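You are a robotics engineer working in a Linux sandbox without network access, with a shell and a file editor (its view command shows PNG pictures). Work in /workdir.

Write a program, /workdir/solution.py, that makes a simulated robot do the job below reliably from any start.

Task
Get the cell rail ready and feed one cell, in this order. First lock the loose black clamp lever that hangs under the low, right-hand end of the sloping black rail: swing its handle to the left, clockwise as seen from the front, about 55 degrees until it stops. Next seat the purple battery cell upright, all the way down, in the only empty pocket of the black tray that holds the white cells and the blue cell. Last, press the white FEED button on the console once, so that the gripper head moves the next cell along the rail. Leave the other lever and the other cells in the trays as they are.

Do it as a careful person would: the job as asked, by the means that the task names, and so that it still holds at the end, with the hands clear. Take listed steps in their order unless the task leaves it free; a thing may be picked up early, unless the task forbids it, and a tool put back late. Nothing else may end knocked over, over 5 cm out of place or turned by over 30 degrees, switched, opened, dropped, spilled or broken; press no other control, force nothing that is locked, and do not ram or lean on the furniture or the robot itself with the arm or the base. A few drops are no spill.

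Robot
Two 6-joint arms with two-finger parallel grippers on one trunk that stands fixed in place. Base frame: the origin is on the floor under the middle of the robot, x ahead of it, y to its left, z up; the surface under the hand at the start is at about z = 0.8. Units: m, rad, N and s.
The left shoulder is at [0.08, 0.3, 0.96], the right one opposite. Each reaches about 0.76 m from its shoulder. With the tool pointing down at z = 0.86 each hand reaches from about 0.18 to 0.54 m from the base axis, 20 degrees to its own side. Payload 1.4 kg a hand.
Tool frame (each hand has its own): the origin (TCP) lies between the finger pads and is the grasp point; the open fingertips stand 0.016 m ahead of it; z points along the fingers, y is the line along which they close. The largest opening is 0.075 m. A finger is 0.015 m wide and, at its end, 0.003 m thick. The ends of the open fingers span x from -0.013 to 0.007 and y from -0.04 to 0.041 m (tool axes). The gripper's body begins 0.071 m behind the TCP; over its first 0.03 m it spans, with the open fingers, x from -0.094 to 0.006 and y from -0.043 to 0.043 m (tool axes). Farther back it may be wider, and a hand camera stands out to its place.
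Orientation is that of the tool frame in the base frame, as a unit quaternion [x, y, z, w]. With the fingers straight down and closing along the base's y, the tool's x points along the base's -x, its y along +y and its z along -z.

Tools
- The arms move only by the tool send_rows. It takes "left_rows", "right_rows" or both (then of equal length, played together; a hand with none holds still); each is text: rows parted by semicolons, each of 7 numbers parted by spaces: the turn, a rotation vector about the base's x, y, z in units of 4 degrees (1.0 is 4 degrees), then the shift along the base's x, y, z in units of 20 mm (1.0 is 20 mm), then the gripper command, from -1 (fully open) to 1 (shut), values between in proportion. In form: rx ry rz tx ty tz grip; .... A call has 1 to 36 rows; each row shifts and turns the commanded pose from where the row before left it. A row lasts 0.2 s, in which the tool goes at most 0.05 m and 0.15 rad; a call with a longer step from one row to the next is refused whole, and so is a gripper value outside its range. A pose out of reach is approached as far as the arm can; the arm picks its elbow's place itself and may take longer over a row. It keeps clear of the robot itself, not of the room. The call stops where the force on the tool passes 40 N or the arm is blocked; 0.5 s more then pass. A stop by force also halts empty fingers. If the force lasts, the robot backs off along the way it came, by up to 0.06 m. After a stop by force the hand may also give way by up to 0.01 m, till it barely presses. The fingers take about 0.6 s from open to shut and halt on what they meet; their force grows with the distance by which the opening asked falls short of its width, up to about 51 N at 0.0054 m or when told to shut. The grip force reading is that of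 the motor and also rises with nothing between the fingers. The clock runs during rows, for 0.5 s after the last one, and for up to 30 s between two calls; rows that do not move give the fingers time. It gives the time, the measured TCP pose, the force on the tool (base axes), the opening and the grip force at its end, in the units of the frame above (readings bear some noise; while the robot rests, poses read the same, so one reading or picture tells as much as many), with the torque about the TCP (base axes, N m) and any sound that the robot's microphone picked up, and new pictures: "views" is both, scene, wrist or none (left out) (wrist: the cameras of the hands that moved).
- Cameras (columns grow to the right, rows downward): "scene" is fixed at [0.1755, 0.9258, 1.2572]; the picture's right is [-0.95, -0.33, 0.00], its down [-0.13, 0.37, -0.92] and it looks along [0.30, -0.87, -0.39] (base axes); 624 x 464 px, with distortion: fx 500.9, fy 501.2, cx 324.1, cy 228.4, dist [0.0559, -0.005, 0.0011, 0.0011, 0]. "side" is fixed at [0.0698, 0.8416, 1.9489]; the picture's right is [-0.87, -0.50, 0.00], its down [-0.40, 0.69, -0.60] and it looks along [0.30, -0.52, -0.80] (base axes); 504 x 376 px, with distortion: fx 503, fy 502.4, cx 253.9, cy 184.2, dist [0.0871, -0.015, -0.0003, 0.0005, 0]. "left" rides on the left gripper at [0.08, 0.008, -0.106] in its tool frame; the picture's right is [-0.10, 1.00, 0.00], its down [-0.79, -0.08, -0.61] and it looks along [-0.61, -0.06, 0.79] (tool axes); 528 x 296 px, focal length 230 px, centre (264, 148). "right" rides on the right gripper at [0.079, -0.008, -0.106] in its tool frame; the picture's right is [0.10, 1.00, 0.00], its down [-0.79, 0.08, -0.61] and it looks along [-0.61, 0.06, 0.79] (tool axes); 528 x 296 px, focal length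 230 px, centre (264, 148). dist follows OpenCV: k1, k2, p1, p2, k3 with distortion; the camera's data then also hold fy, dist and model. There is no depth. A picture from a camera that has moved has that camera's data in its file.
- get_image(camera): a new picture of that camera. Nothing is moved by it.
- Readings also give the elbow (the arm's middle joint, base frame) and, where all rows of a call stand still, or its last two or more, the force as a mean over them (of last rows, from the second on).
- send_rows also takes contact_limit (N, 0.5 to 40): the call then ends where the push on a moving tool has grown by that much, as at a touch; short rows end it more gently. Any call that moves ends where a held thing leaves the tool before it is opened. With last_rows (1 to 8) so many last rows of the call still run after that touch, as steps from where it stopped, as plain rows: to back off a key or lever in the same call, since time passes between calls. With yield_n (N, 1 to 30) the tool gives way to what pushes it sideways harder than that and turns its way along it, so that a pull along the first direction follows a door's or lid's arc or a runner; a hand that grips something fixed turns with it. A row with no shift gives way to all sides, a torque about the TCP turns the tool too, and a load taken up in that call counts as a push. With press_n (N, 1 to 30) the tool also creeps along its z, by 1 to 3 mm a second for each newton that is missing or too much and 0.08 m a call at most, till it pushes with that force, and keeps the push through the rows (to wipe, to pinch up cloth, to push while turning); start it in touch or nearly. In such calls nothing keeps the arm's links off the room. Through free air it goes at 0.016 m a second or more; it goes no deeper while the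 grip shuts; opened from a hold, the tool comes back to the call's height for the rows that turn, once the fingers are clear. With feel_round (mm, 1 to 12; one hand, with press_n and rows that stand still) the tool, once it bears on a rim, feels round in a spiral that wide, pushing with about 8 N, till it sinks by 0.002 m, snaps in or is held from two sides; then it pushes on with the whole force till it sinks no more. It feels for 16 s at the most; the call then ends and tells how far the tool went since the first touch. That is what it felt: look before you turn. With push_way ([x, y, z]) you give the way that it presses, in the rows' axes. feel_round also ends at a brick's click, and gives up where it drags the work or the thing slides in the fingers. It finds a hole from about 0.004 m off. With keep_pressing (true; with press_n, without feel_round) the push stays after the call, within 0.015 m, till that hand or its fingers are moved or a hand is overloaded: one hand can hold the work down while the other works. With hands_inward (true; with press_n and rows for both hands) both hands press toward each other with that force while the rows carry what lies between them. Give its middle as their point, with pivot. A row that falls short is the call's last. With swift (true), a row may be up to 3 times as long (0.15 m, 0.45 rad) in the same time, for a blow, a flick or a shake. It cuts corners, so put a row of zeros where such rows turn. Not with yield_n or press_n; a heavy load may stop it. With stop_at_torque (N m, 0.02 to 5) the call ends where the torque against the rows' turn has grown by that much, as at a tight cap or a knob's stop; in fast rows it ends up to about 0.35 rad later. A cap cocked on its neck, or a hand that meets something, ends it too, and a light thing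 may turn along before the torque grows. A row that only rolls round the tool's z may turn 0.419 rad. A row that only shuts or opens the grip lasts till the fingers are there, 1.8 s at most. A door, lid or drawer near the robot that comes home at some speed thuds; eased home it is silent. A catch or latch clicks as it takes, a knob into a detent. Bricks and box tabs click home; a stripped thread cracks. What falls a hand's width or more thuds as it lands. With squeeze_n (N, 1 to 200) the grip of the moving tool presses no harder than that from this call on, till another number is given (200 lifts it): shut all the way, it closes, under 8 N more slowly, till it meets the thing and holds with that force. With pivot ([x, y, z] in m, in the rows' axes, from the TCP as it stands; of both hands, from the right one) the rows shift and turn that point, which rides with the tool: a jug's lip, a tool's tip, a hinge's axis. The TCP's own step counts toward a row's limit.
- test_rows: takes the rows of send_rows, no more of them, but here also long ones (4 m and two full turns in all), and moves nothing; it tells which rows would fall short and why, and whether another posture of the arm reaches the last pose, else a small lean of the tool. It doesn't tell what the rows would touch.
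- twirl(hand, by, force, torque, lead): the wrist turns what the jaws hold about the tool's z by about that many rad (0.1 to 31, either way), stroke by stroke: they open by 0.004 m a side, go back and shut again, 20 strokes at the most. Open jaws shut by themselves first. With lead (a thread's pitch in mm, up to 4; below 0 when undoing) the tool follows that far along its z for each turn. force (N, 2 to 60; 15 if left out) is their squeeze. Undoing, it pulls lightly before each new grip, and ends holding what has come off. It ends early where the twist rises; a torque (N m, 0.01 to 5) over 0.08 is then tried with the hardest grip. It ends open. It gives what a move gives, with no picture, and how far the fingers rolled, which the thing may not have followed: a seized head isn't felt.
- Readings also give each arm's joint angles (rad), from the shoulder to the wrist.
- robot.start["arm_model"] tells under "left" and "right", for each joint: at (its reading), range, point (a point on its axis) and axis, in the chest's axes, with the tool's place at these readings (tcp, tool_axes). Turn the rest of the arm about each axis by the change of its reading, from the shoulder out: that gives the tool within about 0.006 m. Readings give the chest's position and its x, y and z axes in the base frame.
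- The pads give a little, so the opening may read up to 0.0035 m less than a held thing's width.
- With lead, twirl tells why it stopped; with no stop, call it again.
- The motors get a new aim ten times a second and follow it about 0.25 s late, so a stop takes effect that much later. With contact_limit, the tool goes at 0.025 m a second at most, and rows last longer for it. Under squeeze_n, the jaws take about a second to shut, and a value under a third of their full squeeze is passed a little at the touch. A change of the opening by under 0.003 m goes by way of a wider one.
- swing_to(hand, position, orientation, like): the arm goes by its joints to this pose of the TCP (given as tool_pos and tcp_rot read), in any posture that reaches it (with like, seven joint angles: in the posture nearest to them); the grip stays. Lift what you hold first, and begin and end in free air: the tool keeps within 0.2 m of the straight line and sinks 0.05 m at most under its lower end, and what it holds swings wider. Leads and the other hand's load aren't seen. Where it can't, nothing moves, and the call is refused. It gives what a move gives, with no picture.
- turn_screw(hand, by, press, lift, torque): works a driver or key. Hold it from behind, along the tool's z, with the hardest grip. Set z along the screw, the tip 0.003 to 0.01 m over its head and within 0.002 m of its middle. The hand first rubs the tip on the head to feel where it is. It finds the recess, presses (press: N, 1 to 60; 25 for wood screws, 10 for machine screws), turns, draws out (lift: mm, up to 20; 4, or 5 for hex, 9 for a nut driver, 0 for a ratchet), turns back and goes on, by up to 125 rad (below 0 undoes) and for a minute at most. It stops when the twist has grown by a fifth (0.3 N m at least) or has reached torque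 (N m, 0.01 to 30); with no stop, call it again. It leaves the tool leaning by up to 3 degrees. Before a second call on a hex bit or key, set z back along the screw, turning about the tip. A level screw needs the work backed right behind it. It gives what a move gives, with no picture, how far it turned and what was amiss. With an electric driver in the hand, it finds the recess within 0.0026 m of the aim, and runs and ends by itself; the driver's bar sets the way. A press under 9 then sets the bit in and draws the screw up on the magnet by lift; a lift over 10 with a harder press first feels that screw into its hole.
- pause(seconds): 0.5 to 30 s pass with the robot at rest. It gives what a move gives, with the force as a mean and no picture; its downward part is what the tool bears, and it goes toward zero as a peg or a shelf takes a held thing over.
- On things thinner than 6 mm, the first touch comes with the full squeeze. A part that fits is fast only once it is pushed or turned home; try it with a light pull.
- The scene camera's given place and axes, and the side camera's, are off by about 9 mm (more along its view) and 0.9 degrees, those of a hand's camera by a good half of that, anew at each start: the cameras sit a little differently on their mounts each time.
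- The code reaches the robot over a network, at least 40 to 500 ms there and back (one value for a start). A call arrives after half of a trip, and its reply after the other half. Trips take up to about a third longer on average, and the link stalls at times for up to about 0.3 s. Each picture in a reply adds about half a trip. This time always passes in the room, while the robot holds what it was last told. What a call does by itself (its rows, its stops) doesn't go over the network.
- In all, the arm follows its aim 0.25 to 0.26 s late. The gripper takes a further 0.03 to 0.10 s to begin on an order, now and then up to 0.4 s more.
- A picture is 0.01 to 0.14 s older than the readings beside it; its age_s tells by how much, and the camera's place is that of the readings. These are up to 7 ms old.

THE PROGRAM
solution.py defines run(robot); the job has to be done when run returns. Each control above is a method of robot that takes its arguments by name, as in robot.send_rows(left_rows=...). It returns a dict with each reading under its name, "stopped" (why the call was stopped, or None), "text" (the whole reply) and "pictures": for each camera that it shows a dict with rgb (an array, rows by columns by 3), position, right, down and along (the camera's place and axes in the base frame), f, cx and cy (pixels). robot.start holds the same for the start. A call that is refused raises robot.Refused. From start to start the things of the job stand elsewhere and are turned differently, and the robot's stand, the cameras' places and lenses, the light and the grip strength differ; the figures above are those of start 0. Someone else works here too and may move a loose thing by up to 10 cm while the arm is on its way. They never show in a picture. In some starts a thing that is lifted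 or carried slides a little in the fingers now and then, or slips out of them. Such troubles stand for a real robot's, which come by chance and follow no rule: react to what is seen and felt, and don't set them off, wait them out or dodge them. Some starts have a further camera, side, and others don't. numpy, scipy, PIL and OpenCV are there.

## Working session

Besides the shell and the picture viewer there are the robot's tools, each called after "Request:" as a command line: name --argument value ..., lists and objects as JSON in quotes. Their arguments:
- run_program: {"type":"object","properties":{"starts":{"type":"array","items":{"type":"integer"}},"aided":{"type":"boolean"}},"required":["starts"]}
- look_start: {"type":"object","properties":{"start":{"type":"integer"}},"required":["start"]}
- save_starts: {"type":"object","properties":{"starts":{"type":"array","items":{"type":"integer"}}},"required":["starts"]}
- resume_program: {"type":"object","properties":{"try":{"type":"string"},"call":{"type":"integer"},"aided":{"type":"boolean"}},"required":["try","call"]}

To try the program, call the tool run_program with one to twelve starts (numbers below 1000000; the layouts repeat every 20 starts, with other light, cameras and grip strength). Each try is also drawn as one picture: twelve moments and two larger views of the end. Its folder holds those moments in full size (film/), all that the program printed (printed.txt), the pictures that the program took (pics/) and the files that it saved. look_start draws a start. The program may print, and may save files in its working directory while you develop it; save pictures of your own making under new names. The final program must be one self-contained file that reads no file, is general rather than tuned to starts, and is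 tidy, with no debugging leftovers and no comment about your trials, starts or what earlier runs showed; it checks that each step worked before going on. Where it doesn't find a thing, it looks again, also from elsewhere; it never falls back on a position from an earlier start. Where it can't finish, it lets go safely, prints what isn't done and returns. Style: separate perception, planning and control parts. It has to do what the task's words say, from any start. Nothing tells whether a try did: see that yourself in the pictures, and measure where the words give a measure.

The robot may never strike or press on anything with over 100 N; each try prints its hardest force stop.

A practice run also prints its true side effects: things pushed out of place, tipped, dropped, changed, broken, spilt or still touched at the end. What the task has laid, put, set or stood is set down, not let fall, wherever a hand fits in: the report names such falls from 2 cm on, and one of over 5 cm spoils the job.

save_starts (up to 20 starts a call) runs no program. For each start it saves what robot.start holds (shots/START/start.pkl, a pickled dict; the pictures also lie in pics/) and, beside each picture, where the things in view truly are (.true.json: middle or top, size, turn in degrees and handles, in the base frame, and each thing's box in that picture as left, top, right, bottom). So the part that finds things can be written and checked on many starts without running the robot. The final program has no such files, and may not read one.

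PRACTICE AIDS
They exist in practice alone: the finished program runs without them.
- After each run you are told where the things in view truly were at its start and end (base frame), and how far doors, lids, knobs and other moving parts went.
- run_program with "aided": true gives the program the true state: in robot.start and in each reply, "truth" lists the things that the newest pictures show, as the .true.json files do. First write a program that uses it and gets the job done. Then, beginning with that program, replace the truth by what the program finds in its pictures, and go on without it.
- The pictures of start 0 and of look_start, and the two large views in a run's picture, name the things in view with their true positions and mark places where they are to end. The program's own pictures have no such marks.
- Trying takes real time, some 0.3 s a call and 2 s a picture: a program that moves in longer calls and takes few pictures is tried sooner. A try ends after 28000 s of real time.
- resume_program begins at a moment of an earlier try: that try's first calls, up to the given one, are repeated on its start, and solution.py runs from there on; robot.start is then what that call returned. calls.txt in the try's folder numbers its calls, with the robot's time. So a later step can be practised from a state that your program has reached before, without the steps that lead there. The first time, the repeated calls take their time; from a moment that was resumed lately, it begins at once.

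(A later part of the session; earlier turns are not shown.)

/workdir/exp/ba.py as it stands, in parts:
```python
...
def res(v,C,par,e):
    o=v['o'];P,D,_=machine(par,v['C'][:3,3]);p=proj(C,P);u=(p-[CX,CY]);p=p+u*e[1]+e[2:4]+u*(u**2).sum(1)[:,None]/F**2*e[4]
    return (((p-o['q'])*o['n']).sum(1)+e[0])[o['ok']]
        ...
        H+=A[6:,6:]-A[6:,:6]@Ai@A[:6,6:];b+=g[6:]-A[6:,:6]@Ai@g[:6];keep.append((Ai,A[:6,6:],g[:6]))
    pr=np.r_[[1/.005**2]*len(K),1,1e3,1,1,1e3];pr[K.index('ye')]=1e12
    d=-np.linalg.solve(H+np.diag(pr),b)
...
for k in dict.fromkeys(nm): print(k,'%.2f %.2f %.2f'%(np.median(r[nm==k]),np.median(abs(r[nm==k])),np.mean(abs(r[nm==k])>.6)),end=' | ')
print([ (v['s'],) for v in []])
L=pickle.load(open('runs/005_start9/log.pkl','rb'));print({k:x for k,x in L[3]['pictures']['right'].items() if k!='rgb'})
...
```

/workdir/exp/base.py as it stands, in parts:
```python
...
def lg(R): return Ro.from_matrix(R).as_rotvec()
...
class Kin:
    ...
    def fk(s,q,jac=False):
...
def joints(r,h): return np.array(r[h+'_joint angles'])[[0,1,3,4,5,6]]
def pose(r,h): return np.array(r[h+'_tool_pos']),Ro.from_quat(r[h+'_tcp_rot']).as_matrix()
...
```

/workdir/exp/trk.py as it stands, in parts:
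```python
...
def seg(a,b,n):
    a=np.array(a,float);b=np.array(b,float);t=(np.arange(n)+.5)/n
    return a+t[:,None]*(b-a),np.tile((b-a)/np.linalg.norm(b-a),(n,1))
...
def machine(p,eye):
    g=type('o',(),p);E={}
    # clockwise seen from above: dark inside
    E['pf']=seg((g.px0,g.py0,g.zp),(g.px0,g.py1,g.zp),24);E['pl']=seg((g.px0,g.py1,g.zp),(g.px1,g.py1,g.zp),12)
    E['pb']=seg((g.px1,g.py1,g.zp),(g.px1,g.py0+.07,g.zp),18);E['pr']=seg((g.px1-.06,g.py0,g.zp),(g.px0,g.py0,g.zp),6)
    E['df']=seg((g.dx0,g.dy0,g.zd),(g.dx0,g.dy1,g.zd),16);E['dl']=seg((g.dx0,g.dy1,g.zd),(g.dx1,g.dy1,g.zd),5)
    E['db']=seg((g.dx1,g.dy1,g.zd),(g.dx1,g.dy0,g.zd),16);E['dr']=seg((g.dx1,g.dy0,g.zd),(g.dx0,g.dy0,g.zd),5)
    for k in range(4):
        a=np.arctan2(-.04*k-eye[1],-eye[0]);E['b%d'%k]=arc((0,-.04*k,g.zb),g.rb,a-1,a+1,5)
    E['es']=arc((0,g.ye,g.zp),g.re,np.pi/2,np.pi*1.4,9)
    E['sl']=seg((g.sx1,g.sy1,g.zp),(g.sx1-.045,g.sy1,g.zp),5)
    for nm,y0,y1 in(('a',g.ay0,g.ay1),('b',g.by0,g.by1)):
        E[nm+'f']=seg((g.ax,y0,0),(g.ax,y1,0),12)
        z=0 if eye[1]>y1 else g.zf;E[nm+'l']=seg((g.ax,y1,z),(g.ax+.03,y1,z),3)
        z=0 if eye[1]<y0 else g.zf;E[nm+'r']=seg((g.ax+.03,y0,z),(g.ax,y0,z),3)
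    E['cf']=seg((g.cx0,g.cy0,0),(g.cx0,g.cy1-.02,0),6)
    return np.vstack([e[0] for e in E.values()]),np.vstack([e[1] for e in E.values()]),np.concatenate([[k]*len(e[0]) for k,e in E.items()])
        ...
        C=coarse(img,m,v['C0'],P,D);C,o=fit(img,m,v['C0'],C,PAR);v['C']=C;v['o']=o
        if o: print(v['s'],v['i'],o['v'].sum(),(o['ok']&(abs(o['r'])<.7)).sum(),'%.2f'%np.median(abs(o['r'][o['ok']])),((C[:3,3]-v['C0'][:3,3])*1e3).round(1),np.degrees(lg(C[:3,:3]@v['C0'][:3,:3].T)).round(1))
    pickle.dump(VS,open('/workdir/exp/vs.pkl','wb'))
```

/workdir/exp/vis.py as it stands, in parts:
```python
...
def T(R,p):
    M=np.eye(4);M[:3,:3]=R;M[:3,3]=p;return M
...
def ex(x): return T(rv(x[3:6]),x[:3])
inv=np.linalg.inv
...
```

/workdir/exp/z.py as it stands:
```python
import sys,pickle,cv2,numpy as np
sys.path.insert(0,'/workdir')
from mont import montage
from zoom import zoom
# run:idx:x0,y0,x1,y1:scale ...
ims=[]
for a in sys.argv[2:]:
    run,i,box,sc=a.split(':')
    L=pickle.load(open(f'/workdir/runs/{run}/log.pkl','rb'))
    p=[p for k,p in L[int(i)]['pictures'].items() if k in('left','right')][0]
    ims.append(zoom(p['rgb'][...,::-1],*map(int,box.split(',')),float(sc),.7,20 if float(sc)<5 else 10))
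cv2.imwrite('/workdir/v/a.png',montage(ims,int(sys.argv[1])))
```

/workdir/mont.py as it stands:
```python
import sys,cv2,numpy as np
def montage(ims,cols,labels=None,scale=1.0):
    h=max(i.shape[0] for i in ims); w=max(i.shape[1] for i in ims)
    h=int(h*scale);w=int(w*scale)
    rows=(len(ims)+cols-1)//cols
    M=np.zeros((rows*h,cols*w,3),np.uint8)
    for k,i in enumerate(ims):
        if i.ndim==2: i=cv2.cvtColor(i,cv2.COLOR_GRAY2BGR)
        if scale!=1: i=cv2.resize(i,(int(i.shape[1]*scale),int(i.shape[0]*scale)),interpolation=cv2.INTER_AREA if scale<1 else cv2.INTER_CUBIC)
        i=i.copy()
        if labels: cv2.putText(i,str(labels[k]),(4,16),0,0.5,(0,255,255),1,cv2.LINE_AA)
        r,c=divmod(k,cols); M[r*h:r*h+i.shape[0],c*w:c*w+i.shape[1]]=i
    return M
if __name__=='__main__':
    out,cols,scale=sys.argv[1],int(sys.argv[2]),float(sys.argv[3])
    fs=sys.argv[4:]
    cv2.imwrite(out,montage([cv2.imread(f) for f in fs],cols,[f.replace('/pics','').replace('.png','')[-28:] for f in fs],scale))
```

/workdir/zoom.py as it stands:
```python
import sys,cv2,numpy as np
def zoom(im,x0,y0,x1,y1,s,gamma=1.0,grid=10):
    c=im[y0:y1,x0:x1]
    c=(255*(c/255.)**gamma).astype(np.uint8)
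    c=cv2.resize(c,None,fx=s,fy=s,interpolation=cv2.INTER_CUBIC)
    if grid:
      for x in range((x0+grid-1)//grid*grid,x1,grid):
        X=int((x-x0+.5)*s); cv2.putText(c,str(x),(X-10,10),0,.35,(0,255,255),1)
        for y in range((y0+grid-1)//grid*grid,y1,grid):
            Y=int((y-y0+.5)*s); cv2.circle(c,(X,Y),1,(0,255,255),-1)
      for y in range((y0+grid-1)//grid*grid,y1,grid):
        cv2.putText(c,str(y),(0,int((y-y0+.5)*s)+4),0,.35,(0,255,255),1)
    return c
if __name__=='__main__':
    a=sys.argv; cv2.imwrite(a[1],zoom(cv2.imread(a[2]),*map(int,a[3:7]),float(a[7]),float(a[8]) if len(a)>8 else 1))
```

View /workdir/v/a.png

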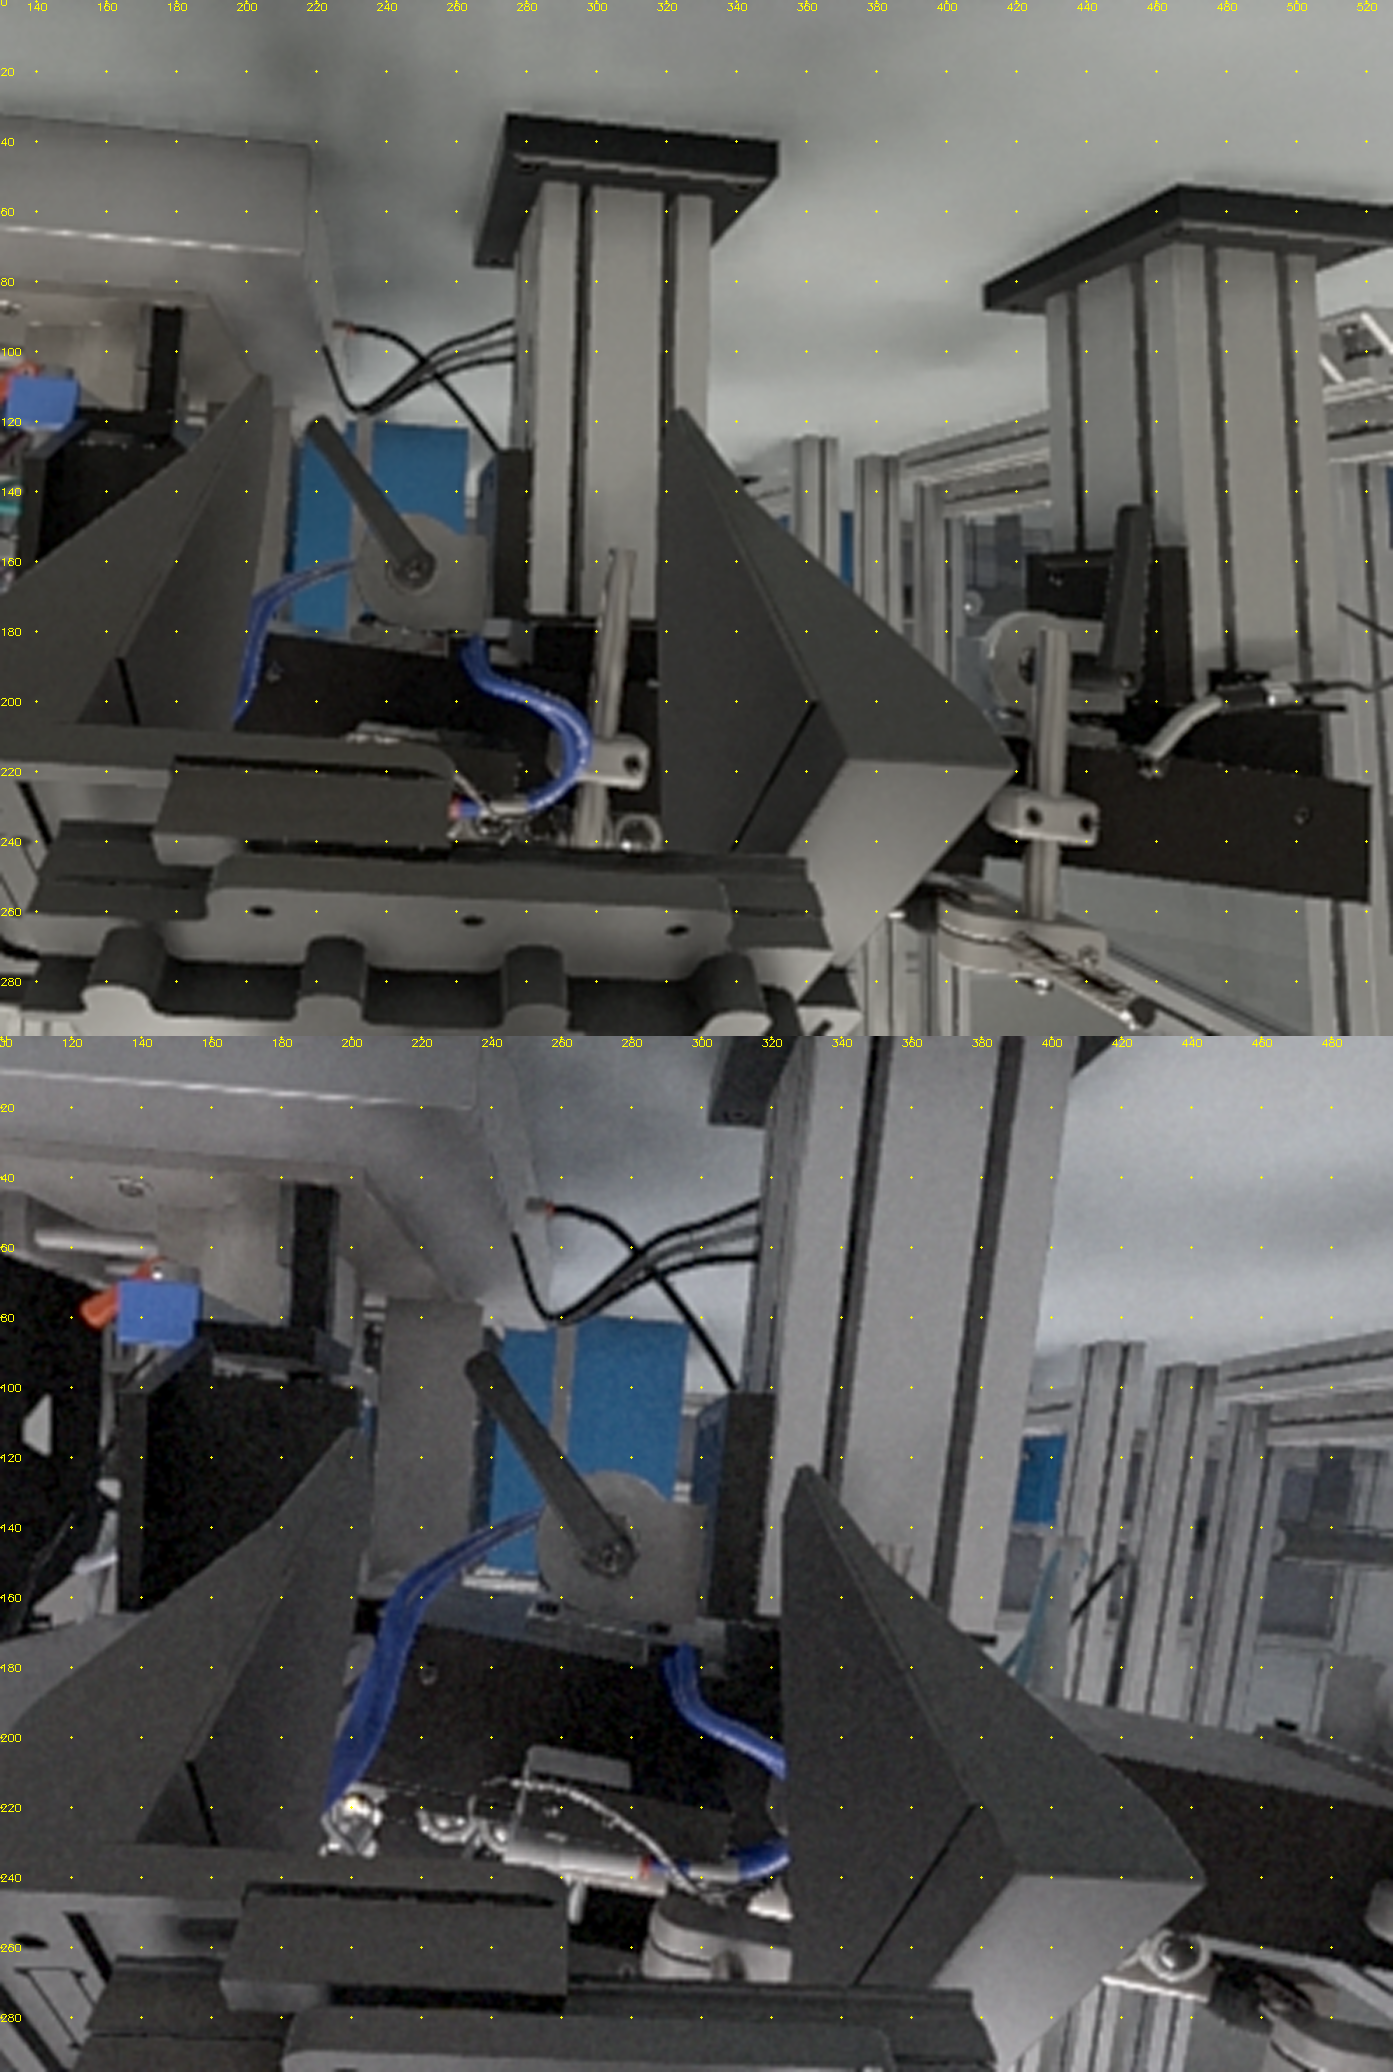

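```bash
cd /workdir && python3 - <<'E'
import re
s=open('exp/trk.py').read()
s=re.sub(r"PAR=dict\(.*?\)\n","""PAR={'px0': -0.0348, 'px1': 0.0871, 'py0': -0.247, 'py1': 0.0248, 'zp': 0.052, 'dx0': 0.0375, 'dx1': 0.0708, 'dy0': -0.1627, 'dy1': 0.0068, 'zd': 0.0538, 'rb': 0.0087, 'zb': 0.0613, 're': 0.0254, 'ye': -0.213,'xe':0,'ze':.053, 'sy1': -0.1853, 'ax': 0.2854, 'ay0': -0.1637, 'ay1': -0.0404, 'by0': 0.1571, 'by1': 0.2813, 'zf': 0.014, 'cx0': -0.0341,'qx':.3074,'qa':-.102,'qb':.219,'so':.02,'sw':.003,'qz':.222,'qz0':.014}
""",s,1,re.S)
s=s.replace("(0,g.ye,g.zp),g.re","(g.xe,g.ye,g.ze),g.re").replace("(g.sx1,g.sy1,g.zp),(g.sx1-.045,g.sy1,g.zp)","(.079,g.sy1,g.zp),(.034,g.sy1,g.zp)").replace("(g.cx0,g.cy0,0),(g.cx0,g.cy1-.02,0)","(g.cx0,-.351,0),(g.cx0,-.291,0)")
s=s.replace("    E['cf']","""    for nm,y,z1 in(('qa',g.qa,.21),('qb',g.qb,.15)):
        for k in(-1,1):
            yy=y+k*g.so;E[nm+'l%d'%k]=seg((g.qx,yy+g.sw,.02),(g.qx,yy+g.sw,z1),9);E[nm+'r%d'%k]=seg((g.qx,yy-g.sw,z1),(g.qx,yy-g.sw,.02),9)
        E[nm+'0']=seg((g.qx,y+.014,g.qz0),(g.qx,y-.014,g.qz0),4)
    for k,(a,b) in enumerate(((-.039,-.025),(-.015,0),(0,.015),(.025,.039))): E['qt%d'%k]=seg((g.qx,g.qa+a,g.qz),(g.qx,g.qa+b,g.qz),2)
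    E['cf']""")
s=s.replace("        if o: print","        if 0: print")
open('exp/trk.py','w').write(s)
s=open('exp/ba.py').read()
s=s[:s.index("print([ (v")].replace(";pr[K.index('ye')]=1e12","")
s+='''
print()
for run in dict.fromkeys(v['run'] for v in G):
    H=np.zeros((5,5));b=np.zeros(5)
    for v in G:
        if v['run']!=run: continue
        f=lambda y:res(v,v['C']@ex(y[:6]),par,extra+y[-5:]);r=f(np.zeros(11));J=np.array([(f(e*1e-6)-r)/1e-6 for e in np.eye(11)]).T
        w=1/(1+(r/.3)**2)**2/.15**2;A=J.T@(J*w[:,None]);g=J.T@(w*r);Ai=inv(A[:6,:6])
        H+=A[6:,6:]-A[6:,:6]@Ai@A[:6,6:];b+=g[6:]-A[6:,:6]@Ai@g[:6]
    print(run,extra-np.linalg.solve(H,b),np.sqrt(np.diag(inv(H))))
'''
open('exp/ba.py','w').write(s)
E
python3 exp/trk.py; python3 exp/ba.py
```

```text
{'px0': -0.035, 'px1': 0.0872, 'py0': -0.2469, 'py1': 0.0249, 'zp': 0.0527, 'dx0': 0.0374, 'dx1': 0.071, 'dy0': -0.1628, 'dy1': 0.0069, 'zd': 0.0544, 'rb': 0.0085, 'zb': 0.0621, 're': 0.0268, 'ye': -0.2128, 'xe': -0.0002, 'ze': 0.0541, 'sy1': -0.1853, 'ax': 0.2854, 'ay0': -0.1637, 'ay1': -0.0404, 'by0': 0.1567, 'by1': 0.2797, 'zf': 0.0167, 'cx0': -0.0337, 'qx': 0.3075, 'qa': -0.102, 'qb': 0.2178, 'so': 0.02, 'sw': 0.0036, 'qz': 0.2217, 'qz0': 0.0174} [-0.1088  0.      0.0722  0.1324  0.0001] [0.     0.     0.0001 0.     0.0001 0.     0.     0.     0.     0.0001 0.     0.0001 0.     0.     0.0001 0.0001 0.     0.0002 0.0001 0.     0.0001 0.0002 0.0001 0.0001 0.0002 0.     0.0001 0.
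 0.     0.0001 0.0001 0.0061 0.0004 0.0269 0.0592 0.0002]
pf -0.01 0.06 0.00 | pl 0.01 0.06 0.02 | pb 0.00 0.07 0.00 | pr 0.00 0.06 0.02 | df 0.00 0.07 0.02 | dl -0.00 0.06 0.02 | db -0.05 0.12 0.16 | dr 0.01 0.07 0.00 | b0 0.07 0.09 0.01 | b1 -0.07 0.09 0.04 | b2 0.05 0.07 0.06 | b3 -0.03 0.10 0.10 | es 0.01 0.09 0.00 | sl -0.00 0.11 0.03 | af -0.01 0.08 0.00 | al 0.00 0.09 0.02 | ar 0.01 0.08 0.00 | bf 0.01 0.08 0.01 | bl 0.00 0.07 0.01 | br 0.02 0.07 0.00 | qal-1 0.03 0.13 0.03 | qar-1 0.05 0.10 0.00 | qal1 0.07 0.14 0.02 | qar1 0.04 0.09 0.00 | qa0 -0.01 0.09 0.01 | qbl-1 -0.04 0.08 0.00 | qbr-1 -0.07 0.10 0.00 | qbl1 -0.05 0.09 0.00 | qbr1 -0.04 0.09 0.00 | qb0 -0.02 0.10 0.01 | cf 0.02 0.09 0.08 | qt1 -0.10 0.66 0.52 | qt2 -0.93 0.93 0.84 | qt3 -0.84 0.91 0.73 | qt0 -0.77 0.77 0.59 | 
004_start0 [-0.1293  0.0016  0.0725  0.3415  0.0002] [0.0063 0.0008 0.0746 0.1683 0.0003]
004_start2 [-0.1412  0.0023  0.2898  0.7494  0.0008] [0.0073 0.0011 0.1218 0.2896 0.0007]
005_start9 [-0.0573 -0.0003  0.0263  0.1121 -0.    ] [0.0031 0.0004 0.0371 0.104  0.0002]
005_start13 [-0.1137  0.0003  0.1217  0.2279  0.0004] [0.0033 0.0004 0.0582 0.1031 0.0003]
005_start18 [-0.1187 -0.      0.0783  0.1348  0.0001] [0.0031 0.0004 0.0389 0.1109 0.0002]
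005_start3 [-0.1246  0.0001  0.0543  0.2566  0.0001] [0.003  0.0003 0.042  0.1067 0.0002]<stdin>:3: DeprecationWarning: 'count' is passed as positional argument
```

```bash
cd /workdir && python3 - <<'E'
import re
s=open('exp/trk.py').read()
s=re.sub(r"PAR=\{.*?\}\n","""PAR={'px0': -0.035, 'px1': 0.0872, 'py0': -0.2469, 'py1': 0.0249, 'zp': 0.0527, 'dx0': 0.0374, 'dx1': 0.071, 'dy0': -0.1628, 'dy1': 0.0069, 'zd': 0.0544, 'rb': 0.0085, 'zb': 0.0621, 're': 0.0268, 'ye': -0.2128, 'xe': -0.0002, 'ze': 0.0541, 'sy1': -0.1853, 'ax': 0.2854, 'ay0': -0.1637, 'ay1': -0.0404, 'by0': 0.1567, 'by1': 0.2797, 'zf': 0.0167, 'cx0': -0.0337, 'qx': 0.3075, 'qa': -0.102, 'qb': 0.2178, 'so': 0.02, 'sw': 0.0036, 'qz': 0.2217, 'qz0': 0.0174,'tx':.3075,'ts':0}
""",s,count=1,flags=re.S)
s=s.replace("seg((g.qx,g.qa+a,g.qz),(g.qx,g.qa+b,g.qz),2)","seg((g.tx,g.qa+a,g.qz+g.ts*a*20),(g.tx,g.qa+b,g.qz+g.ts*b*20),2)").replace(";ok&=v\n",";ok&=v;q=q+.11*n\n")
open('exp/trk.py','w').write(s)
E
python3 exp/trk.py
cat > exp/err.py <<'E'
from trk import *
VS=pickle.load(open('/workdir/exp/vs.pkl','rb'))
G=[v for v in VS if v['o'] and (v['o']['ok']&(abs(v['o']['r'])<.7)).sum()>95]
for run in dict.fromkeys(v['run'] for v in G):
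    W=[v for v in G if v['run']==run];A=[];B=[]
    for v in W:
        T0=v['C0']@inv(v['M']);T1=v['C']@inv(v['M'])
        tw=np.r_[T1[:3,3]-T0[:3,3],lg(T1[:3,:3]@T0[:3,:3].T)]
        J=v['kin'].fk(v['q'],True)[2];R=T0[:3,:3];v['J']=J;v['tw']=tw
        A.append(np.c_[J,np.kron(np.eye(2),R)]);B.append(tw)
    w=np.r_[[1/.001]*3,[1/.004]*3];A=np.array(A);B=np.array(B)
    x=np.linalg.lstsq(np.vstack([(A*w[:,None]).reshape(-1,12),np.diag(np.r_[[1/.03]*6,[1/.001]*3,[1/.006]*3])]),np.r_[(B*w).ravel(),np.zeros(12)],rcond=None)[0]
    r=B-A@x;u=np.r_[[1e3]*3,[57.3]*3]
    print(run,len(W),'dq',np.degrees(x[:6]).round(2),'tool',(x[6:]*u).round(2),'\n  rms',(r.std(0)*u).round(2),'raw mean',(B.mean(0)*u).round(1),'max',(abs(B).max(0)*u).round(1))
    if run in('005_start9','005_start18'):
        for k,(v,e) in enumerate(zip(W,r)): print('   ',v['i'],np.degrees(np.linalg.solve(v['J'],e)).round(2),v['q'].round(2),np.sign((v['q']-W[k-1]['q']).round(2)).astype(int))
E
python3 exp/err.py
```

```text
004_start0 7 dq [-0.45  0.43 -0.47  0.57 -0.73  1.91] tool [-1.13  0.1  -0.57  0.06  0.55 -0.08] 
  rms [0.87 1.45 0.49 0.11 0.07 0.11] raw mean [ 0.8  0.1 -0.2 -1.4  0.9  2.1] max [2.1 2.1 0.9 1.8 1.4 2.4]
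004_start2 6 dq [ 0.08 -0.03 -0.4   0.13  0.55  1.55] tool [ 0.03  0.03 -0.29  0.04 -0.04  0.06] 
  rms [0.44 0.59 0.82 0.11 0.12 0.04] raw mean [ 0.3  0.3  2.3 -0.  -0.4 -1.6] max [1.4 1.2 3.3 0.5 0.6 1.7]
005_start9 26 dq [ 0.74 -0.67  0.11 -0.89  1.53 -1.  ] tool [ 1.55  0.66 -1.07  0.02 -0.46 -0.1 ] 
  rms [0.63 1.49 2.06 0.2  0.1  0.13] raw mean [ 0.3  0.4  4.6 -1.7 -2.   1.2] max [ 1.6  3.8 10.   2.3  2.6  1.9]
    1 [ 0.19 -0.31  1.   -0.89 -0.01  0.11] [ 0.    0.41  1.31  1.44  1.57 -0.  ] [ 1 -1  1  1 -1  0]
    2 [ 0.07 -0.24  0.58 -0.41 -0.03 -0.03] [-0.07  0.33  1.16  1.41  1.57  0.01] [-1 -1 -1 -1  1  1]
    3 [-0.01 -0.04 -0.3   0.37 -0.08 -0.09] [-0.08  0.04  1.73  0.95  1.57  0.  ] [-1 -1  1 -1  0  0]
    4 [ 0.06 -0.24  0.42 -0.33 -0.02 -0.02] [-0.08  0.31  1.18  1.4   1.57  0.  ] [ 0  1 -1  1  0  0]
    5 [-0.08 -0.19  0.37 -0.32 -0.09 -0.03] [0.04 0.31 1.16 1.4  1.57 0.15] [ 1  1 -1  0  0  1]
    6 [ 0.03 -0.34  0.57 -0.38  0.   -0.03] [-0.08  0.32  1.15  1.4   1.57  0.01] [-1  1 -1  0  0 -1]
    7 [-0.05 -0.25  0.55 -0.41 -0.01 -0.08] [-0.17  0.34  1.13  1.41  1.57 -0.15] [-1  1 -1  1  0 -1]
    8 [-0.22 -0.17  0.47 -0.35 -0.03 -0.09] [-0.08  0.33  1.15  1.4   1.57 -0.  ] [ 1  0  1 -1  0  1]
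    9 [-0.15 -0.25  0.29 -0.17  0.03 -0.02] [-0.08  0.32  0.99  1.41  1.57 -0.  ] [ 0 -1 -1  1  0  0]
    10 [-0.2  -0.27  0.52 -0.38 -0.02 -0.07] [-0.08  0.32  1.15  1.41  1.57  0.  ] [ 0 -1  1  0  0  0]
    11 [-0.26  0.12 -1.16  1.   -0.24 -0.24] [-0.11 -0.39  1.93  1.    1.57  0.  ] [-1 -1  1 -1  0  0]
    12 [-0.44 -0.5  -1.17  1.7  -0.29 -0.24] [-0.11 -0.55  2.45  0.46  1.57  0.  ] [ 0 -1  1 -1  0  0]
    13 [-0.31 -0.49 -0.61  1.18 -0.17 -0.16] [-0.08 -0.18  2.19  0.36  1.57  0.  ] [ 1  1 -1 -1  1  0]
    14 [ 0.28 -0.4   0.66 -0.42  0.63  0.27] [-0.1   0.34  1.45  1.03  1.4  -0.51] [-1  1 -1  1 -1 -1]
    15 [-0.58 -0.46  0.73 -0.5  -0.7  -0.4 ] [0.08 0.36 1.43 1.06 1.78 0.61] [ 1  1 -1  1  1  1]
    16 [-0.54 -0.82  1.58 -1.11 -0.64 -0.69] [-0.11  0.36  1.37  1.15  1.56  0.79] [-1  0 -1  1 -1  1]
    17 [ 0.51 -0.35  0.86 -0.62  0.66  0.69] [ 0.06  0.38  1.35  1.16  1.59 -0.78] [ 1  1 -1  1  1 -1]
    18 [ 0.02 -0.37  1.12 -0.81  0.12  0.13] [ 0.11  0.6   1.05  1.21  1.57 -0.01] [ 1  1 -1  1 -1  1]
    19 [ 0.   -0.33  1.06 -0.7   0.01  0.03] [ 0.15  0.69  1.1   1.08  1.57 -0.  ] [ 1  1  1 -1  0  0]
    20 [-0.01 -0.23  0.88 -0.55  0.01 -0.01] [ 0.15  0.69  1.18  1.    1.57 -0.  ] [ 0  0  1 -1  0  0]
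    21 [ 0.57  0.16 -0.29  0.02  0.22  0.53] [ 0.39  0.    1.81  1.06  1.57 -0.01] [ 1 -1  1  1 -1  0]
    22 [ 0.67  0.04 -0.08 -0.02  0.19  0.4 ] [ 0.39  0.15  1.77  0.97  1.57 -0.  ] [-1  1 -1 -1  0  0]
    23 [ 0.4   0.09  0.05 -0.12  0.16  0.34] [ 0.39  0.34  1.65  0.89  1.57 -0.  ] [ 1  1 -1 -1  0  0]
    24 [ 0.42  0.13  0.05 -0.16  0.23  0.38] [ 0.39  0.42  1.55  0.9   1.57 -0.  ] [ 0  1 -1  1  0  0]
    26 [-0.14 -0.42  0.44  0.01 -0.12 -0.21] [-0.22  0.38  1.29  0.87  1.57 -0.01] [-1 -1 -1 -1  0  0]
    32 [-0.25 -0.37  0.58 -0.17 -0.24 -0.23] [-0.26  0.46  1.02  1.14  1.57  0.  ] [-1  1 -1  1  0  1]
005_start13 25 dq [-0.31  0.18 -0.55 -0.04 -0.75  1.54] tool [-0.46  0.38 -2.73  0.07 -0.26  0.03] 
  rms [0.58 1.02 0.95 0.11 0.11 0.14] raw mean [ 0.6  1.7  4.3  1.3 -0.3 -1.5] max [3.  3.6 6.8 1.7 1.  2. ]
005_start18 26 dq [ 0.91  1.15 -1.19  1.75  1.65  0.06] tool [-2.48  0.58 -0.09  0.07  0.61 -0.05] 
  rms [0.51 1.96 1.55 0.17 0.14 0.13] raw mean [ 0.6 -1.1 -2.1  1.1  2.5 -0.2] max [2.3 6.8 6.6 1.8 2.9 1. ]
    1 [-0.02  0.23 -0.81  0.26 -0.17 -0.2 ] [ 0.    0.41  1.31  1.44  1.56 -0.  ] [-1  1  1  1  0  0]
    2 [-0.05  0.11 -0.23  0.16 -0.17 -0.16] [-0.06  0.33  1.17  1.41  1.57 -0.  ] [-1 -1 -1 -1  0  0]
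    3 [ 0.04  0.1   0.19 -0.23  0.05 -0.02] [-0.06  0.04  1.73  0.94  1.57  0.  ] [ 0 -1  1 -1  0  0]
    4 [-0.1   0.03 -0.31  0.16 -0.08 -0.11] [-0.06  0.31  1.17  1.4   1.57  0.  ] [ 0  1 -1  1  0  0]
    5 [ 0.01 -0.01 -0.21  0.15 -0.23 -0.04] [-0.17  0.34  1.13  1.41  1.57 -0.15] [-1  1 -1  1  0 -1]
    6 [-0.32  0.07 -0.27  0.15 -0.11 -0.21] [-0.06  0.32  1.16  1.4   1.57 -0.  ] [ 1 -1  1 -1  0  1]
    7 [-0.4   0.1  -0.4   0.22  0.06 -0.25] [0.03 0.32 1.16 1.4  1.57 0.15] [1 0 0 0 0 1]
    8 [-0.04  0.03 -0.23  0.09 -0.09 -0.1 ] [-0.06  0.32  1.16  1.4   1.57  0.  ] [-1  0  0  0  0 -1]
    9 [-0.16 -0.05  0.11 -0.08 -0.09 -0.17] [-0.05  0.31  1.    1.4   1.57  0.  ] [ 0 -1 -1  0  0  0]
    10 [-0.06 -0.01 -0.22  0.1  -0.08 -0.11] [-0.06  0.31  1.15  1.4   1.57  0.  ] [0 0 1 0 0 0]
    11 [ 0.25 -0.12  0.82 -0.72  0.21  0.12] [-0.07 -0.4   1.93  1.    1.57  0.  ] [-1 -1  1 -1  0  0]
    12 [ 0.3   0.56  0.72 -1.16  0.43  0.15] [-0.07 -0.55  2.45  0.46  1.57  0.  ] [ 0 -1  1 -1  0  0]
    13 [-0.05  0.42  0.3  -0.54  0.39  0.05] [-0.06 -0.18  2.19  0.35  1.57  0.  ] [ 1  1 -1 -1  0  0]
    14 [-0.05  0.32 -0.59  0.4   0.13 -0.07] [-0.03  0.35  1.44  1.05  1.74  0.52] [ 1  1 -1  1  1  1]
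    15 [-0.02  0.13 -0.3   0.21 -0.21  0.04] [-0.19  0.39  1.38  1.08  1.37 -0.6 ] [-1  1 -1  1 -1 -1]
    16 [-0.67  0.17 -0.42  0.34 -0.62 -0.38] [-0.02  0.39  1.34  1.16  1.58 -0.78] [ 1  0 -1  1  1 -1]
    17 [ 0.43  0.48 -1.    0.75  0.44  0.26] [-0.18  0.39  1.32  1.17  1.56  0.78] [-1  1 -1  1 -1  1]
    18 [ 0.18  0.35 -0.93  0.66 -0.12  0.09] [-0.22  0.66  0.96  1.25  1.57  0.01] [-1  1 -1  1  1 -1]
    19 [ 0.23  0.29 -0.79  0.59 -0.04  0.18] [-0.26  0.73  1.03  1.11  1.57  0.  ] [-1  1  1 -1  0 -1]
    20 [ 0.24  0.34 -0.95  0.79 -0.01  0.2 ] [-0.26  0.73  1.1   1.03  1.57  0.  ] [ 0  0  1 -1  0  0]
    21 [ 0.24  0.44 -1.01  0.67 -0.14  0.19] [-0.35  0.8   0.68  1.39  1.57  0.  ] [-1  1 -1  1  0  0]
    22 [ 0.07  0.46 -0.89  0.6   0.01  0.26] [-0.35  0.85  0.72  1.19  1.57 -0.  ] [ 0  1  1 -1  0  0]
    23 [ 0.3   0.76 -1.45  0.95  0.09  0.26] [-0.35  0.95  0.68  1.04  1.57  0.  ] [ 0  1 -1 -1  0  0]
    24 [ 0.3   0.75 -1.28  0.79  0.18  0.3 ] [-0.36  1.03  0.56  1.02  1.57  0.  ] [-1  1 -1 -1  0  0]
    26 [-0.52  0.19 -0.07 -0.03 -0.11 -0.37] [0.11 0.36 1.31 0.87 1.56 0.  ] [ 1 -1  1 -1  0  0]
    32 [-0.66  0.1  -0.18  0.08 -0.08 -0.42] [0.15 0.4  1.12 1.11 1.57 0.  ] [ 1  1 -1  1  0  0]
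005_start3 25 dq [-0.38 -0.61 -0.   -1.24 -1.76 -1.67] tool [ 3.11 -0.62 -2.49 -0.24 -1.01 -0.  ] 
  rms [1.25 2.01 2.78 0.29 0.15 0.16] raw mean [-0.2  0.6  6.1  1.6 -2.7  1.9] max [ 1.9  5.  12.7  2.6  3.2  2.4]
```

```bash
cd /workdir && cat > exp/err.py <<'E'
from trk import *
VS=pickle.load(open('/workdir/exp/vs.pkl','rb'))
G=[v for v in VS if v['o'] and (v['o']['ok']&(abs(v['o']['r'])<.7)).sum()>95]
def sk(a): return np.array([[0,-a[2],a[1]],[a[2],0,-a[0]],[-a[1],a[0],0]])
for run in dict.fromkeys(v['run'] for v in G):
  if run[:3]=='004':continue
  for model in('jt','jtb','jtbg','tb','jtbl','jtbs','jtbp'):
    W=[v for v in G if v['run']==run];A=[];B=[]
    for v in W:
        T0=v['C0']@inv(v['M']);T1=v['C']@inv(v['M'])
        tw=np.r_[T1[:3,3]-T0[:3,3],lg(T1[:3,:3]@T0[:3,:3].T)]
        p,_,J,ax,pt=v['kin'].fk(v['q'],True);R=T0[:3,:3]
        f=dict(j=(J,[.03]*6),t=(np.kron(np.eye(2),R),[.001]*3+[.006 if 'j' in model else .1]*3),b=(np.block([[np.eye(3),-sk(p-pt[0])],[np.zeros((3,3)),np.eye(3)]]),[.01]*6),g=(J*(v['q']-v['kin'].at),[.02]*6),
          l=(np.r_[np.diff(np.r_[pt,[p]],axis=0).T,np.zeros((3,6))],[.01]*6),s=(J*J[2],[.1]*6),p=(J*np.r_[1,1,1,0,0,0][:,None],[.03]*6))
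        A.append(np.hstack([f[k][0] for k in model]));B.append(tw);sg=np.concatenate([f[k][1] for k in model])
    w=np.r_[[1/.0007]*3,[1/.002]*3];A=np.array(A);B=np.array(B)
    x=np.linalg.lstsq(np.vstack([(A*w[:,None]).reshape(-1,len(sg)),np.diag(1/sg)]),np.r_[(B*w).ravel(),0*sg],rcond=None)[0]
    r=B-A@x;u=np.r_[[1e3]*3,[57.3]*3]
    print(run,model,'rms',(r.std(0)*u).round(2),(x*1e3).round(0).astype(int) if model in('jtb','jtbp') else '')
E
python3 exp/err.py
```

```text
005_start9 jt rms [0.65 1.59 2.14 0.13 0.08 0.12] 
005_start9 jtb rms [0.33 0.87 0.38 0.06 0.08 0.11] [ 10   6 -11 -31  26 -20   0   0  -1  -1   4  -1  -9   1   1  -2  -3   1]
005_start9 jtbg rms [0.22 0.73 0.29 0.05 0.04 0.1 ] 
005_start9 tb rms [0.91 1.45 1.95 0.34 0.28 0.17] 
005_start9 jtbl rms [0.24 0.73 0.35 0.06 0.08 0.11] 
005_start9 jtbs rms [0.35 0.79 0.32 0.06 0.06 0.1 ] 
005_start9 jtbp rms [0.29 0.75 0.38 0.05 0.08 0.11] [ 11  -3 -15 -19  27 -18  -1   0   0  -1   5  -1  -8   2   3  -2  -3   1  -3  14   2  -2   4   4]
005_start13 jt rms [0.52 1.04 0.96 0.1  0.1  0.14] 
005_start13 jtb rms [0.56 0.88 0.58 0.09 0.1  0.11] [ -5  11  -2 -17 -19  28  -1   0  -2   1  -1   1  -3  -2   4  -5  -6  -1]
005_start13 jtbg rms [0.45 0.84 0.48 0.06 0.08 0.12] 
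005_start13 tb rms [0.52 1.01 1.26 0.15 0.22 0.15] 
005_start13 jtbl rms [0.51 0.86 0.54 0.08 0.1  0.11] 
005_start13 jtbs rms [0.47 0.87 0.42 0.06 0.08 0.11] 
005_start13 jtbp rms [0.52 0.83 0.52 0.08 0.09 0.11] [ -4   4  -4  -8 -19  29  -1   0  -2   2   1   1  -2   0   4  -5  -6   0   0   9   1  -2  14   4]
005_start18 jt rms [0.53 2.01 1.58 0.14 0.13 0.13] 
005_start18 jtb rms [0.32 0.99 0.47 0.07 0.1  0.11] [  8  10 -10  45  34  -7   0   0  -1   1   0   1  10  -3  -2  -9  -5  -1]
005_start18 jtbg rms [0.25 0.72 0.36 0.05 0.06 0.11] 
005_start18 tb rms [1.23 2.23 1.08 0.36 0.3  0.18] 
005_start18 jtbl rms [0.28 0.8  0.51 0.06 0.1  0.11] 
005_start18 jtbs rms [0.28 0.94 0.39 0.06 0.06 0.11] 
005_start18 jtbp rms [0.32 0.87 0.47 0.06 0.1  0.11] [  6  11  -1  33  33  -9  -1   0  -1   1   2   1  11  -1  -1  -8  -5  -1   3   2 -11  23  -3   4]
005_start3 jt rms [1.26 2.19 2.9  0.19 0.11 0.15] 
005_start3 jtb rms [0.4  0.87 0.29 0.06 0.07 0.13] [ -6   3  -9 -50 -37 -27   0   0   0  -1   2  -1 -14  -4   3  -3   2  -1]
005_start3 jtbg rms [0.35 0.84 0.27 0.04 0.04 0.12] 
005_start3 tb rms [1.55 1.67 2.89 0.5  0.43 0.2 ] 
005_start3 jtbl rms [0.38 0.84 0.31 0.06 0.07 0.13] 
005_start3 jtbs rms [0.41 0.84 0.22 0.04 0.04 0.12] 
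005_start3 jtbp rms [0.39 0.82 0.24 0.06 0.07 0.13] [ -5  -8 -16 -33 -37 -26  -1   0   0   0   3  -1 -13  -3   5  -3   2  -1   1  15   6 -10  12   3]
```

```bash
cd /workdir && cat > exp/lag.py <<'E'
from vis import *
for run in('005_start9','005_start13','005_start18','005_start3','004_start0','004_start2'):
    L=pickle.load(open(f'/workdir/runs/{run}/log.pkl','rb'));h=L[1]['hand'];k=Kin(L[0],h);D=[];E=[];FE=[]
    for a,b in zip(L[:29],L[1:30]):
        if 'cmd' not in b or h+'_tool_pos' not in a: continue
        q=joints(b,h);p,R=pose(b,h);pf,Rf,J,_,_=k.fk(q,True);FE.append(np.r_[(pf-p)*1e3,np.degrees(lg(Rf@R.T))])
        e=np.linalg.solve(J,np.r_[b['cmd'][0]-p,lg(b['cmd'][1]@R.T)]);d=q-joints(a,h);D.append(d);E.append(e)
        if run=='005_start13':print((d*1e3).round().astype(int),(e*1e3).round().astype(int),(J.T@np.r_[b[h+'_contact_force'],b[h+'_torque']]).round(2))
    D=np.array(D);E=np.array(E)*1e3
    print(run,' | '.join('%.1f±%.1f %.1f±%.1f'%(E[D[:,j]>.01,j].mean(),E[D[:,j]>.01,j].std(),E[D[:,j]<-.01,j].mean(),E[D[:,j]<-.01,j].std()) for j in range(6)),'fk',np.abs(FE).max(0).round(1))
print(k.rng,k.pt,k.ax,k.tcp,k.at,sep='\n')
E
python3 exp/lag.py 2>/dev/null; python3 - <<'E'
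import json,glob
for s in range(20):
    T={}
    for f in glob.glob(f'/workdir/shots/{s}/pics/*.true.json')+glob.glob(f'/workdir/shots/{s+20}/pics/*.true.json'):
        t=json.load(open(f)); t=t if isinstance(t,list) else t['things']
        T.update({x['name']:x for x in t})
    g=lambda n,k:T.get(n,{}).get(k)
    print(s,g('white feed button','centre'),g('black infeed tray pocket eight','top'),g('black infeed tray pocket eight','yaw'),g('purple returned cell','centre'),g('purple returned cell','tilt'),g('purple returned cell','yaw'))
E
```

```text
005_start9 2.5±3.0 -1.9±4.2 | 10.0±7.1 -7.2±4.8 | 2.6±5.0 -8.7±8.6 | 8.4±5.4 -5.0±4.7 | 1.2±4.0 -3.5±2.1 | 3.9±3.0 -5.2±1.9 fk [0.5 0.7 0.7 0.1 0.1 0.2]
[   0  -50 -324  393    0    0] [  4 -13  -3  -2   8   6] [-0.07  0.61  0.48 -0.03  0.   -0.04]
[ 326  -14 -266   -2    2    7] [ 1  8 -6  0  6 -2] [-0.12  1.18  1.78  1.15  0.01 -0.01]
[  17 -287  608 -487    3    0] [ 2 -9  6 -1  2  0] [-0.32 -0.28 -1.41 -1.12  0.16 -0.03]
[ -12  276 -585  470    0    0] [ -5  20 -30  18   2  -1] [ 0.17  0.55  1.52  1.31 -0.15  0.05]
[  98  103 -155   56    0  152] [ -2  14 -19  11  -3   3] [-0.48  0.79  1.68  1.43  0.25 -0.12]
[ -98  -80  139  -44    4 -149] [ -4  -3 -14   7  -2  -4] [-0.04 -0.69 -1.46 -1.12 -0.01  0.02]
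[ -85  -49   67  -16    0 -153] [ -1 -10   0  -3   4  -6] [ 0.22 -0.52 -1.58 -1.34 -0.09  0.03]
[ 82  26 -60  16   0 146] [ -1  20 -21   8  -1   2] [-0.18  0.46  1.28  1.09  0.12 -0.05]
[ -11    9 -193   19    1    4] [-7  2 -2 -4 -4 -2] [ 0.08  0.56  1.1   0.94 -0.04 -0.04]
[  9  -2 174 -10  -1  -2] [ 0 13  0 -2 -4  1] [-0.22 -0.4  -0.42 -0.15  0.11 -0.01]
[ 113 -698  829 -472   -4   -2] [ 0 -6 15 -9  4  3] [-0.18 -0.48 -1.23 -0.73  0.11 -0.08]
[ -10 -138  536 -567    4    5] [-6  0  3 -7 -3 -5] [ 0.03 -0.06 -0.11 -0.03 -0.02  0.01]
[-100  330 -269  -57    0   -5] [ -4  13 -14  -5  -4   0] [ 0.02  0.45  1.38  0.88  0.02 -0.06]
[ -50  529 -787  727 -175 -511] [ -1  12 -11   2  -4  -2] [-0.2   0.58  1.66  1.3   0.12  0.07]
[ 146   82 -119   53  372 1110] [  4  16 -19  10   7   5] [-0.28  0.94  1.84  1.33  0.05 -0.21]
[-165  -16  -20   78 -217  188] [  0 -10  -4   3  -5   9] [ 0.11  0.72  0.23 -0.28  0.03  0.01]
[  160     2    -6     4    35 -1576] [ 3 -9 -2  2  4 -2] [ 0.06  0.04 -0.28 -0.35 -0.07 -0.01]
[  11  424 -682  241  -14  786] [ 1  7 -1  0 -4  4] [-0.67 -0.23 -0.03  0.14  0.24 -0.12]
[  17  101   14 -105   -1    2] [  5  -2  19 -22  -2   2] [-0.15  0.91  1.39  1.43  0.08 -0.02]
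[   0  -19  162 -128    0    1] [  5 -22  12 -12  -1   3] [-0.27  0.65  0.4   0.09  0.1  -0.03]
[  59 -157   11 -115   -2   -1] [  6 -13   3 -11   0   2] [-0.7   0.36  0.12 -0.09  0.23 -0.02]
[  -8  161 -198  -31    0    1] [ -3   3  13 -23  -1   2] [ 0.36  0.15  0.55  0.74 -0.11  0.04]
[  -4    5  173 -344    0    2] [ -2   3  23 -25   2   1] [ 0.6   0.04  0.68  0.87 -0.17  0.08]
[ -2  84 -99 -23   0   0] [ -2  27 -35  -2   0   0] [ 0.35  0.38  1.24  1.49 -0.06  0.05]
[  -3 -227   92  191    2   -2] [ -3 -17   6  -3  -1   1] [ 0.15  2.94  3.68  3.02 -0.04  0.05]
[-379 -498  655  -46    0    4] [ -3 -10  -2   9  -3  -1] [ 0.   -0.85 -1.57 -1.09  0.02  0.03]
[ -54  229 -121 -291    0   -4] [ -1  14 -12   3  -2   2] [ 0.36 -0.21  0.06  0.17 -0.12  0.04]
[  -7  236 -251 -150   -2   -1] [ -3  17 -18  -2   0   4] [ 0.27  1.02  2.07  1.68 -0.07  0.06]
[  40   48  -26 -107    0    1] [  3  10  -6 -11   1   3] [-0.32  1.07  2.12  1.69  0.05 -0.07]
005_start13 2.0±2.3 -3.1±2.2 | 13.2±7.3 -8.9±7.5 | 5.9±9.6 -11.6±11.5 | 4.3±6.8 -6.8±9.5 | 5.2±1.7 -4.4±0.3 | 4.3±2.4 -3.4±1.6 fk [0.5 0.7 0.7 0.2 0.2 0.1]
005_start18 2.2±2.6 -3.2±2.6 | 11.8±5.6 -6.3±3.9 | -3.7±16.0 -4.9±7.2 | 3.0±8.9 -2.8±5.9 | 4.7±2.1 -7.2±0.7 | 1.6±2.1 -5.8±2.0 fk [0.5 0.8 0.8 0.1 0.2 0.2]
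005_start3 3.2±2.1 -4.0±2.1 | 13.7±6.7 -9.3±3.2 | 2.1±11.3 -11.7±8.3 | 7.0±4.2 -2.5±6.4 | 1.9±6.9 -4.5±0.8 | 6.2±3.1 -5.3±2.1 fk [0.5 0.7 0.7 0.1 0.2 0.1]
004_start0 0.2±0.0 -2.3±1.5 | 10.4±5.8 -14.8±6.7 | 9.9±12.0 -3.9±7.2 | 0.8±3.8 -10.9±9.4 | nan±nan nan±nan | nan±nan nan±nan fk [0.3 0.6 0.8 0.1 0.1 0.1]
004_start2 1.6±1.2 -4.1±1.0 | 15.5±4.7 -9.0±4.3 | -2.7±6.5 -6.4±23.4 | 6.8±1.4 -5.4±12.0 | nan±nan nan±nan | nan±nan nan±nan fk [0.4 0.7 0.8 0.1 0.2 0.1]
[[-2.5831  3.0194]
 [-1.5359  2.0595]
 [ 0.0349  3.0543]
 [-1.5359  1.5359]
 [ 0.0349  3.1067]
 [-2.0595  2.0595]]
[[ 0.06   -0.3     0.9191]
 [ 0.08   -0.3001  0.96  ]
 [ 0.1982 -0.3005  1.196 ]
 [ 0.4406 -0.3014  1.1263]
 [ 0.4806 -0.3016  1.0525]
 [ 0.4412 -0.3013  1.017 ]]
[[ 0.      0.      1.    ]
 [ 0.0039  1.      0.    ]
 [ 0.0039  1.      0.    ]
 [ 0.0039  1.      0.    ]
 [-1.      0.0039 -0.0055]
 [ 0.0055  0.0062 -1.    ]]
[ 0.398  -0.3005  0.8858]
[-0.0038  0.4644  1.6266  1.0451  1.5647 -0.0052]
0 [0.517, 0.421, 0.857] [0.432, 0.503, 0.803] -90.0 [0.336, 0.317, 0.835] 0 -24.0
1 [0.517, -0.079, 0.857] [0.473, 0.003, 0.803] -90.0 [0.287, -0.221, 0.835] 0 16.0
2 [0.517, -0.079, 0.857] [0.592, 0.003, 0.803] -90.0 [0.427, -0.203, 0.835] 0 -129.0
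3 [0.517, -0.179, 0.857] [0.499, -0.097, 0.803] -90.0 [0.294, -0.104, 0.835] 0 -63.0
4 [0.517, -0.079, 0.857] [0.484, 0.003, 0.803] -90.0 [0.27, -0.057, 0.835] 0 29.0
5 [0.517, -0.179, 0.857] [0.62, -0.097, 0.803] -90.0 [0.373, -0.306, 0.835] 0 26.0
6 [0.517, -0.179, 0.857] [0.413, -0.097, 0.803] -90.0 [0.283, -0.15, 0.835] 0 0.0
7 [0.517, -0.179, 0.857] [0.595, -0.097, 0.803] -90.0 [0.349, -0.24, 0.835] 0 43.0
8 [0.517, -0.179, 0.857] [0.512, -0.097, 0.803] -90.0 [0.315, -0.229, 0.835] 0 -104.0
9 [0.517, -0.229, 0.857] [0.428, -0.147, 0.803] -90.0 [0.291, -0.367, 0.835] 0 63.0
10 [0.517, 0.421, 0.857] [0.441, 0.503, 0.803] -90.0 [0.274, 0.31, 0.835] 0 -148.0
11 [0.517, -0.079, 0.857] [0.49, 0.003, 0.803] -90.0 [0.308, -0.067, 0.835] 0 -111.0
12 [0.517, -0.179, 0.857] [0.411, -0.097, 0.803] -90.0 [0.275, -0.277, 0.811] 90 -65.0
13 [0.517, -0.079, 0.857] [0.629, 0.003, 0.803] -90.0 [0.417, -0.066, 0.835] 0 -25.0
14 [0.517, -0.079, 0.857] [0.593, 0.003, 0.803] -90.0 [0.413, -0.127, 0.835] 0 23.0
15 [0.517, -0.179, 0.857] [0.638, -0.097, 0.803] -90.0 [0.437, -0.303, 0.835] 0 -134.0
16 [0.517, -0.179, 0.857] [0.618, -0.097, 0.803] -90.0 [0.353, -0.154, 0.835] 0 -172.0
17 [0.517, -0.079, 0.857] [0.457, 0.003, 0.803] -90.0 [0.242, -0.237, 0.835] 0 99.0
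18 [0.517, 0.421, 0.857] [0.6, 0.503, 0.803] -90.0 [0.394, 0.281, 0.835] 0 92.0
19 [0.517, -0.079, 0.857] [0.483, 0.003, 0.803] -90.0 [0.292, -0.149, 0.835] 0 -116.0
```

```bash
cd /workdir && python3 exp/z.py 2 005_start9:32:0,0,260,296:3 005_start9:26:0,0,260,296:3 005_start9:27:0,0,260,296:3 005_start9:9:0,0,260,296:3
```

```text
(no output)
```

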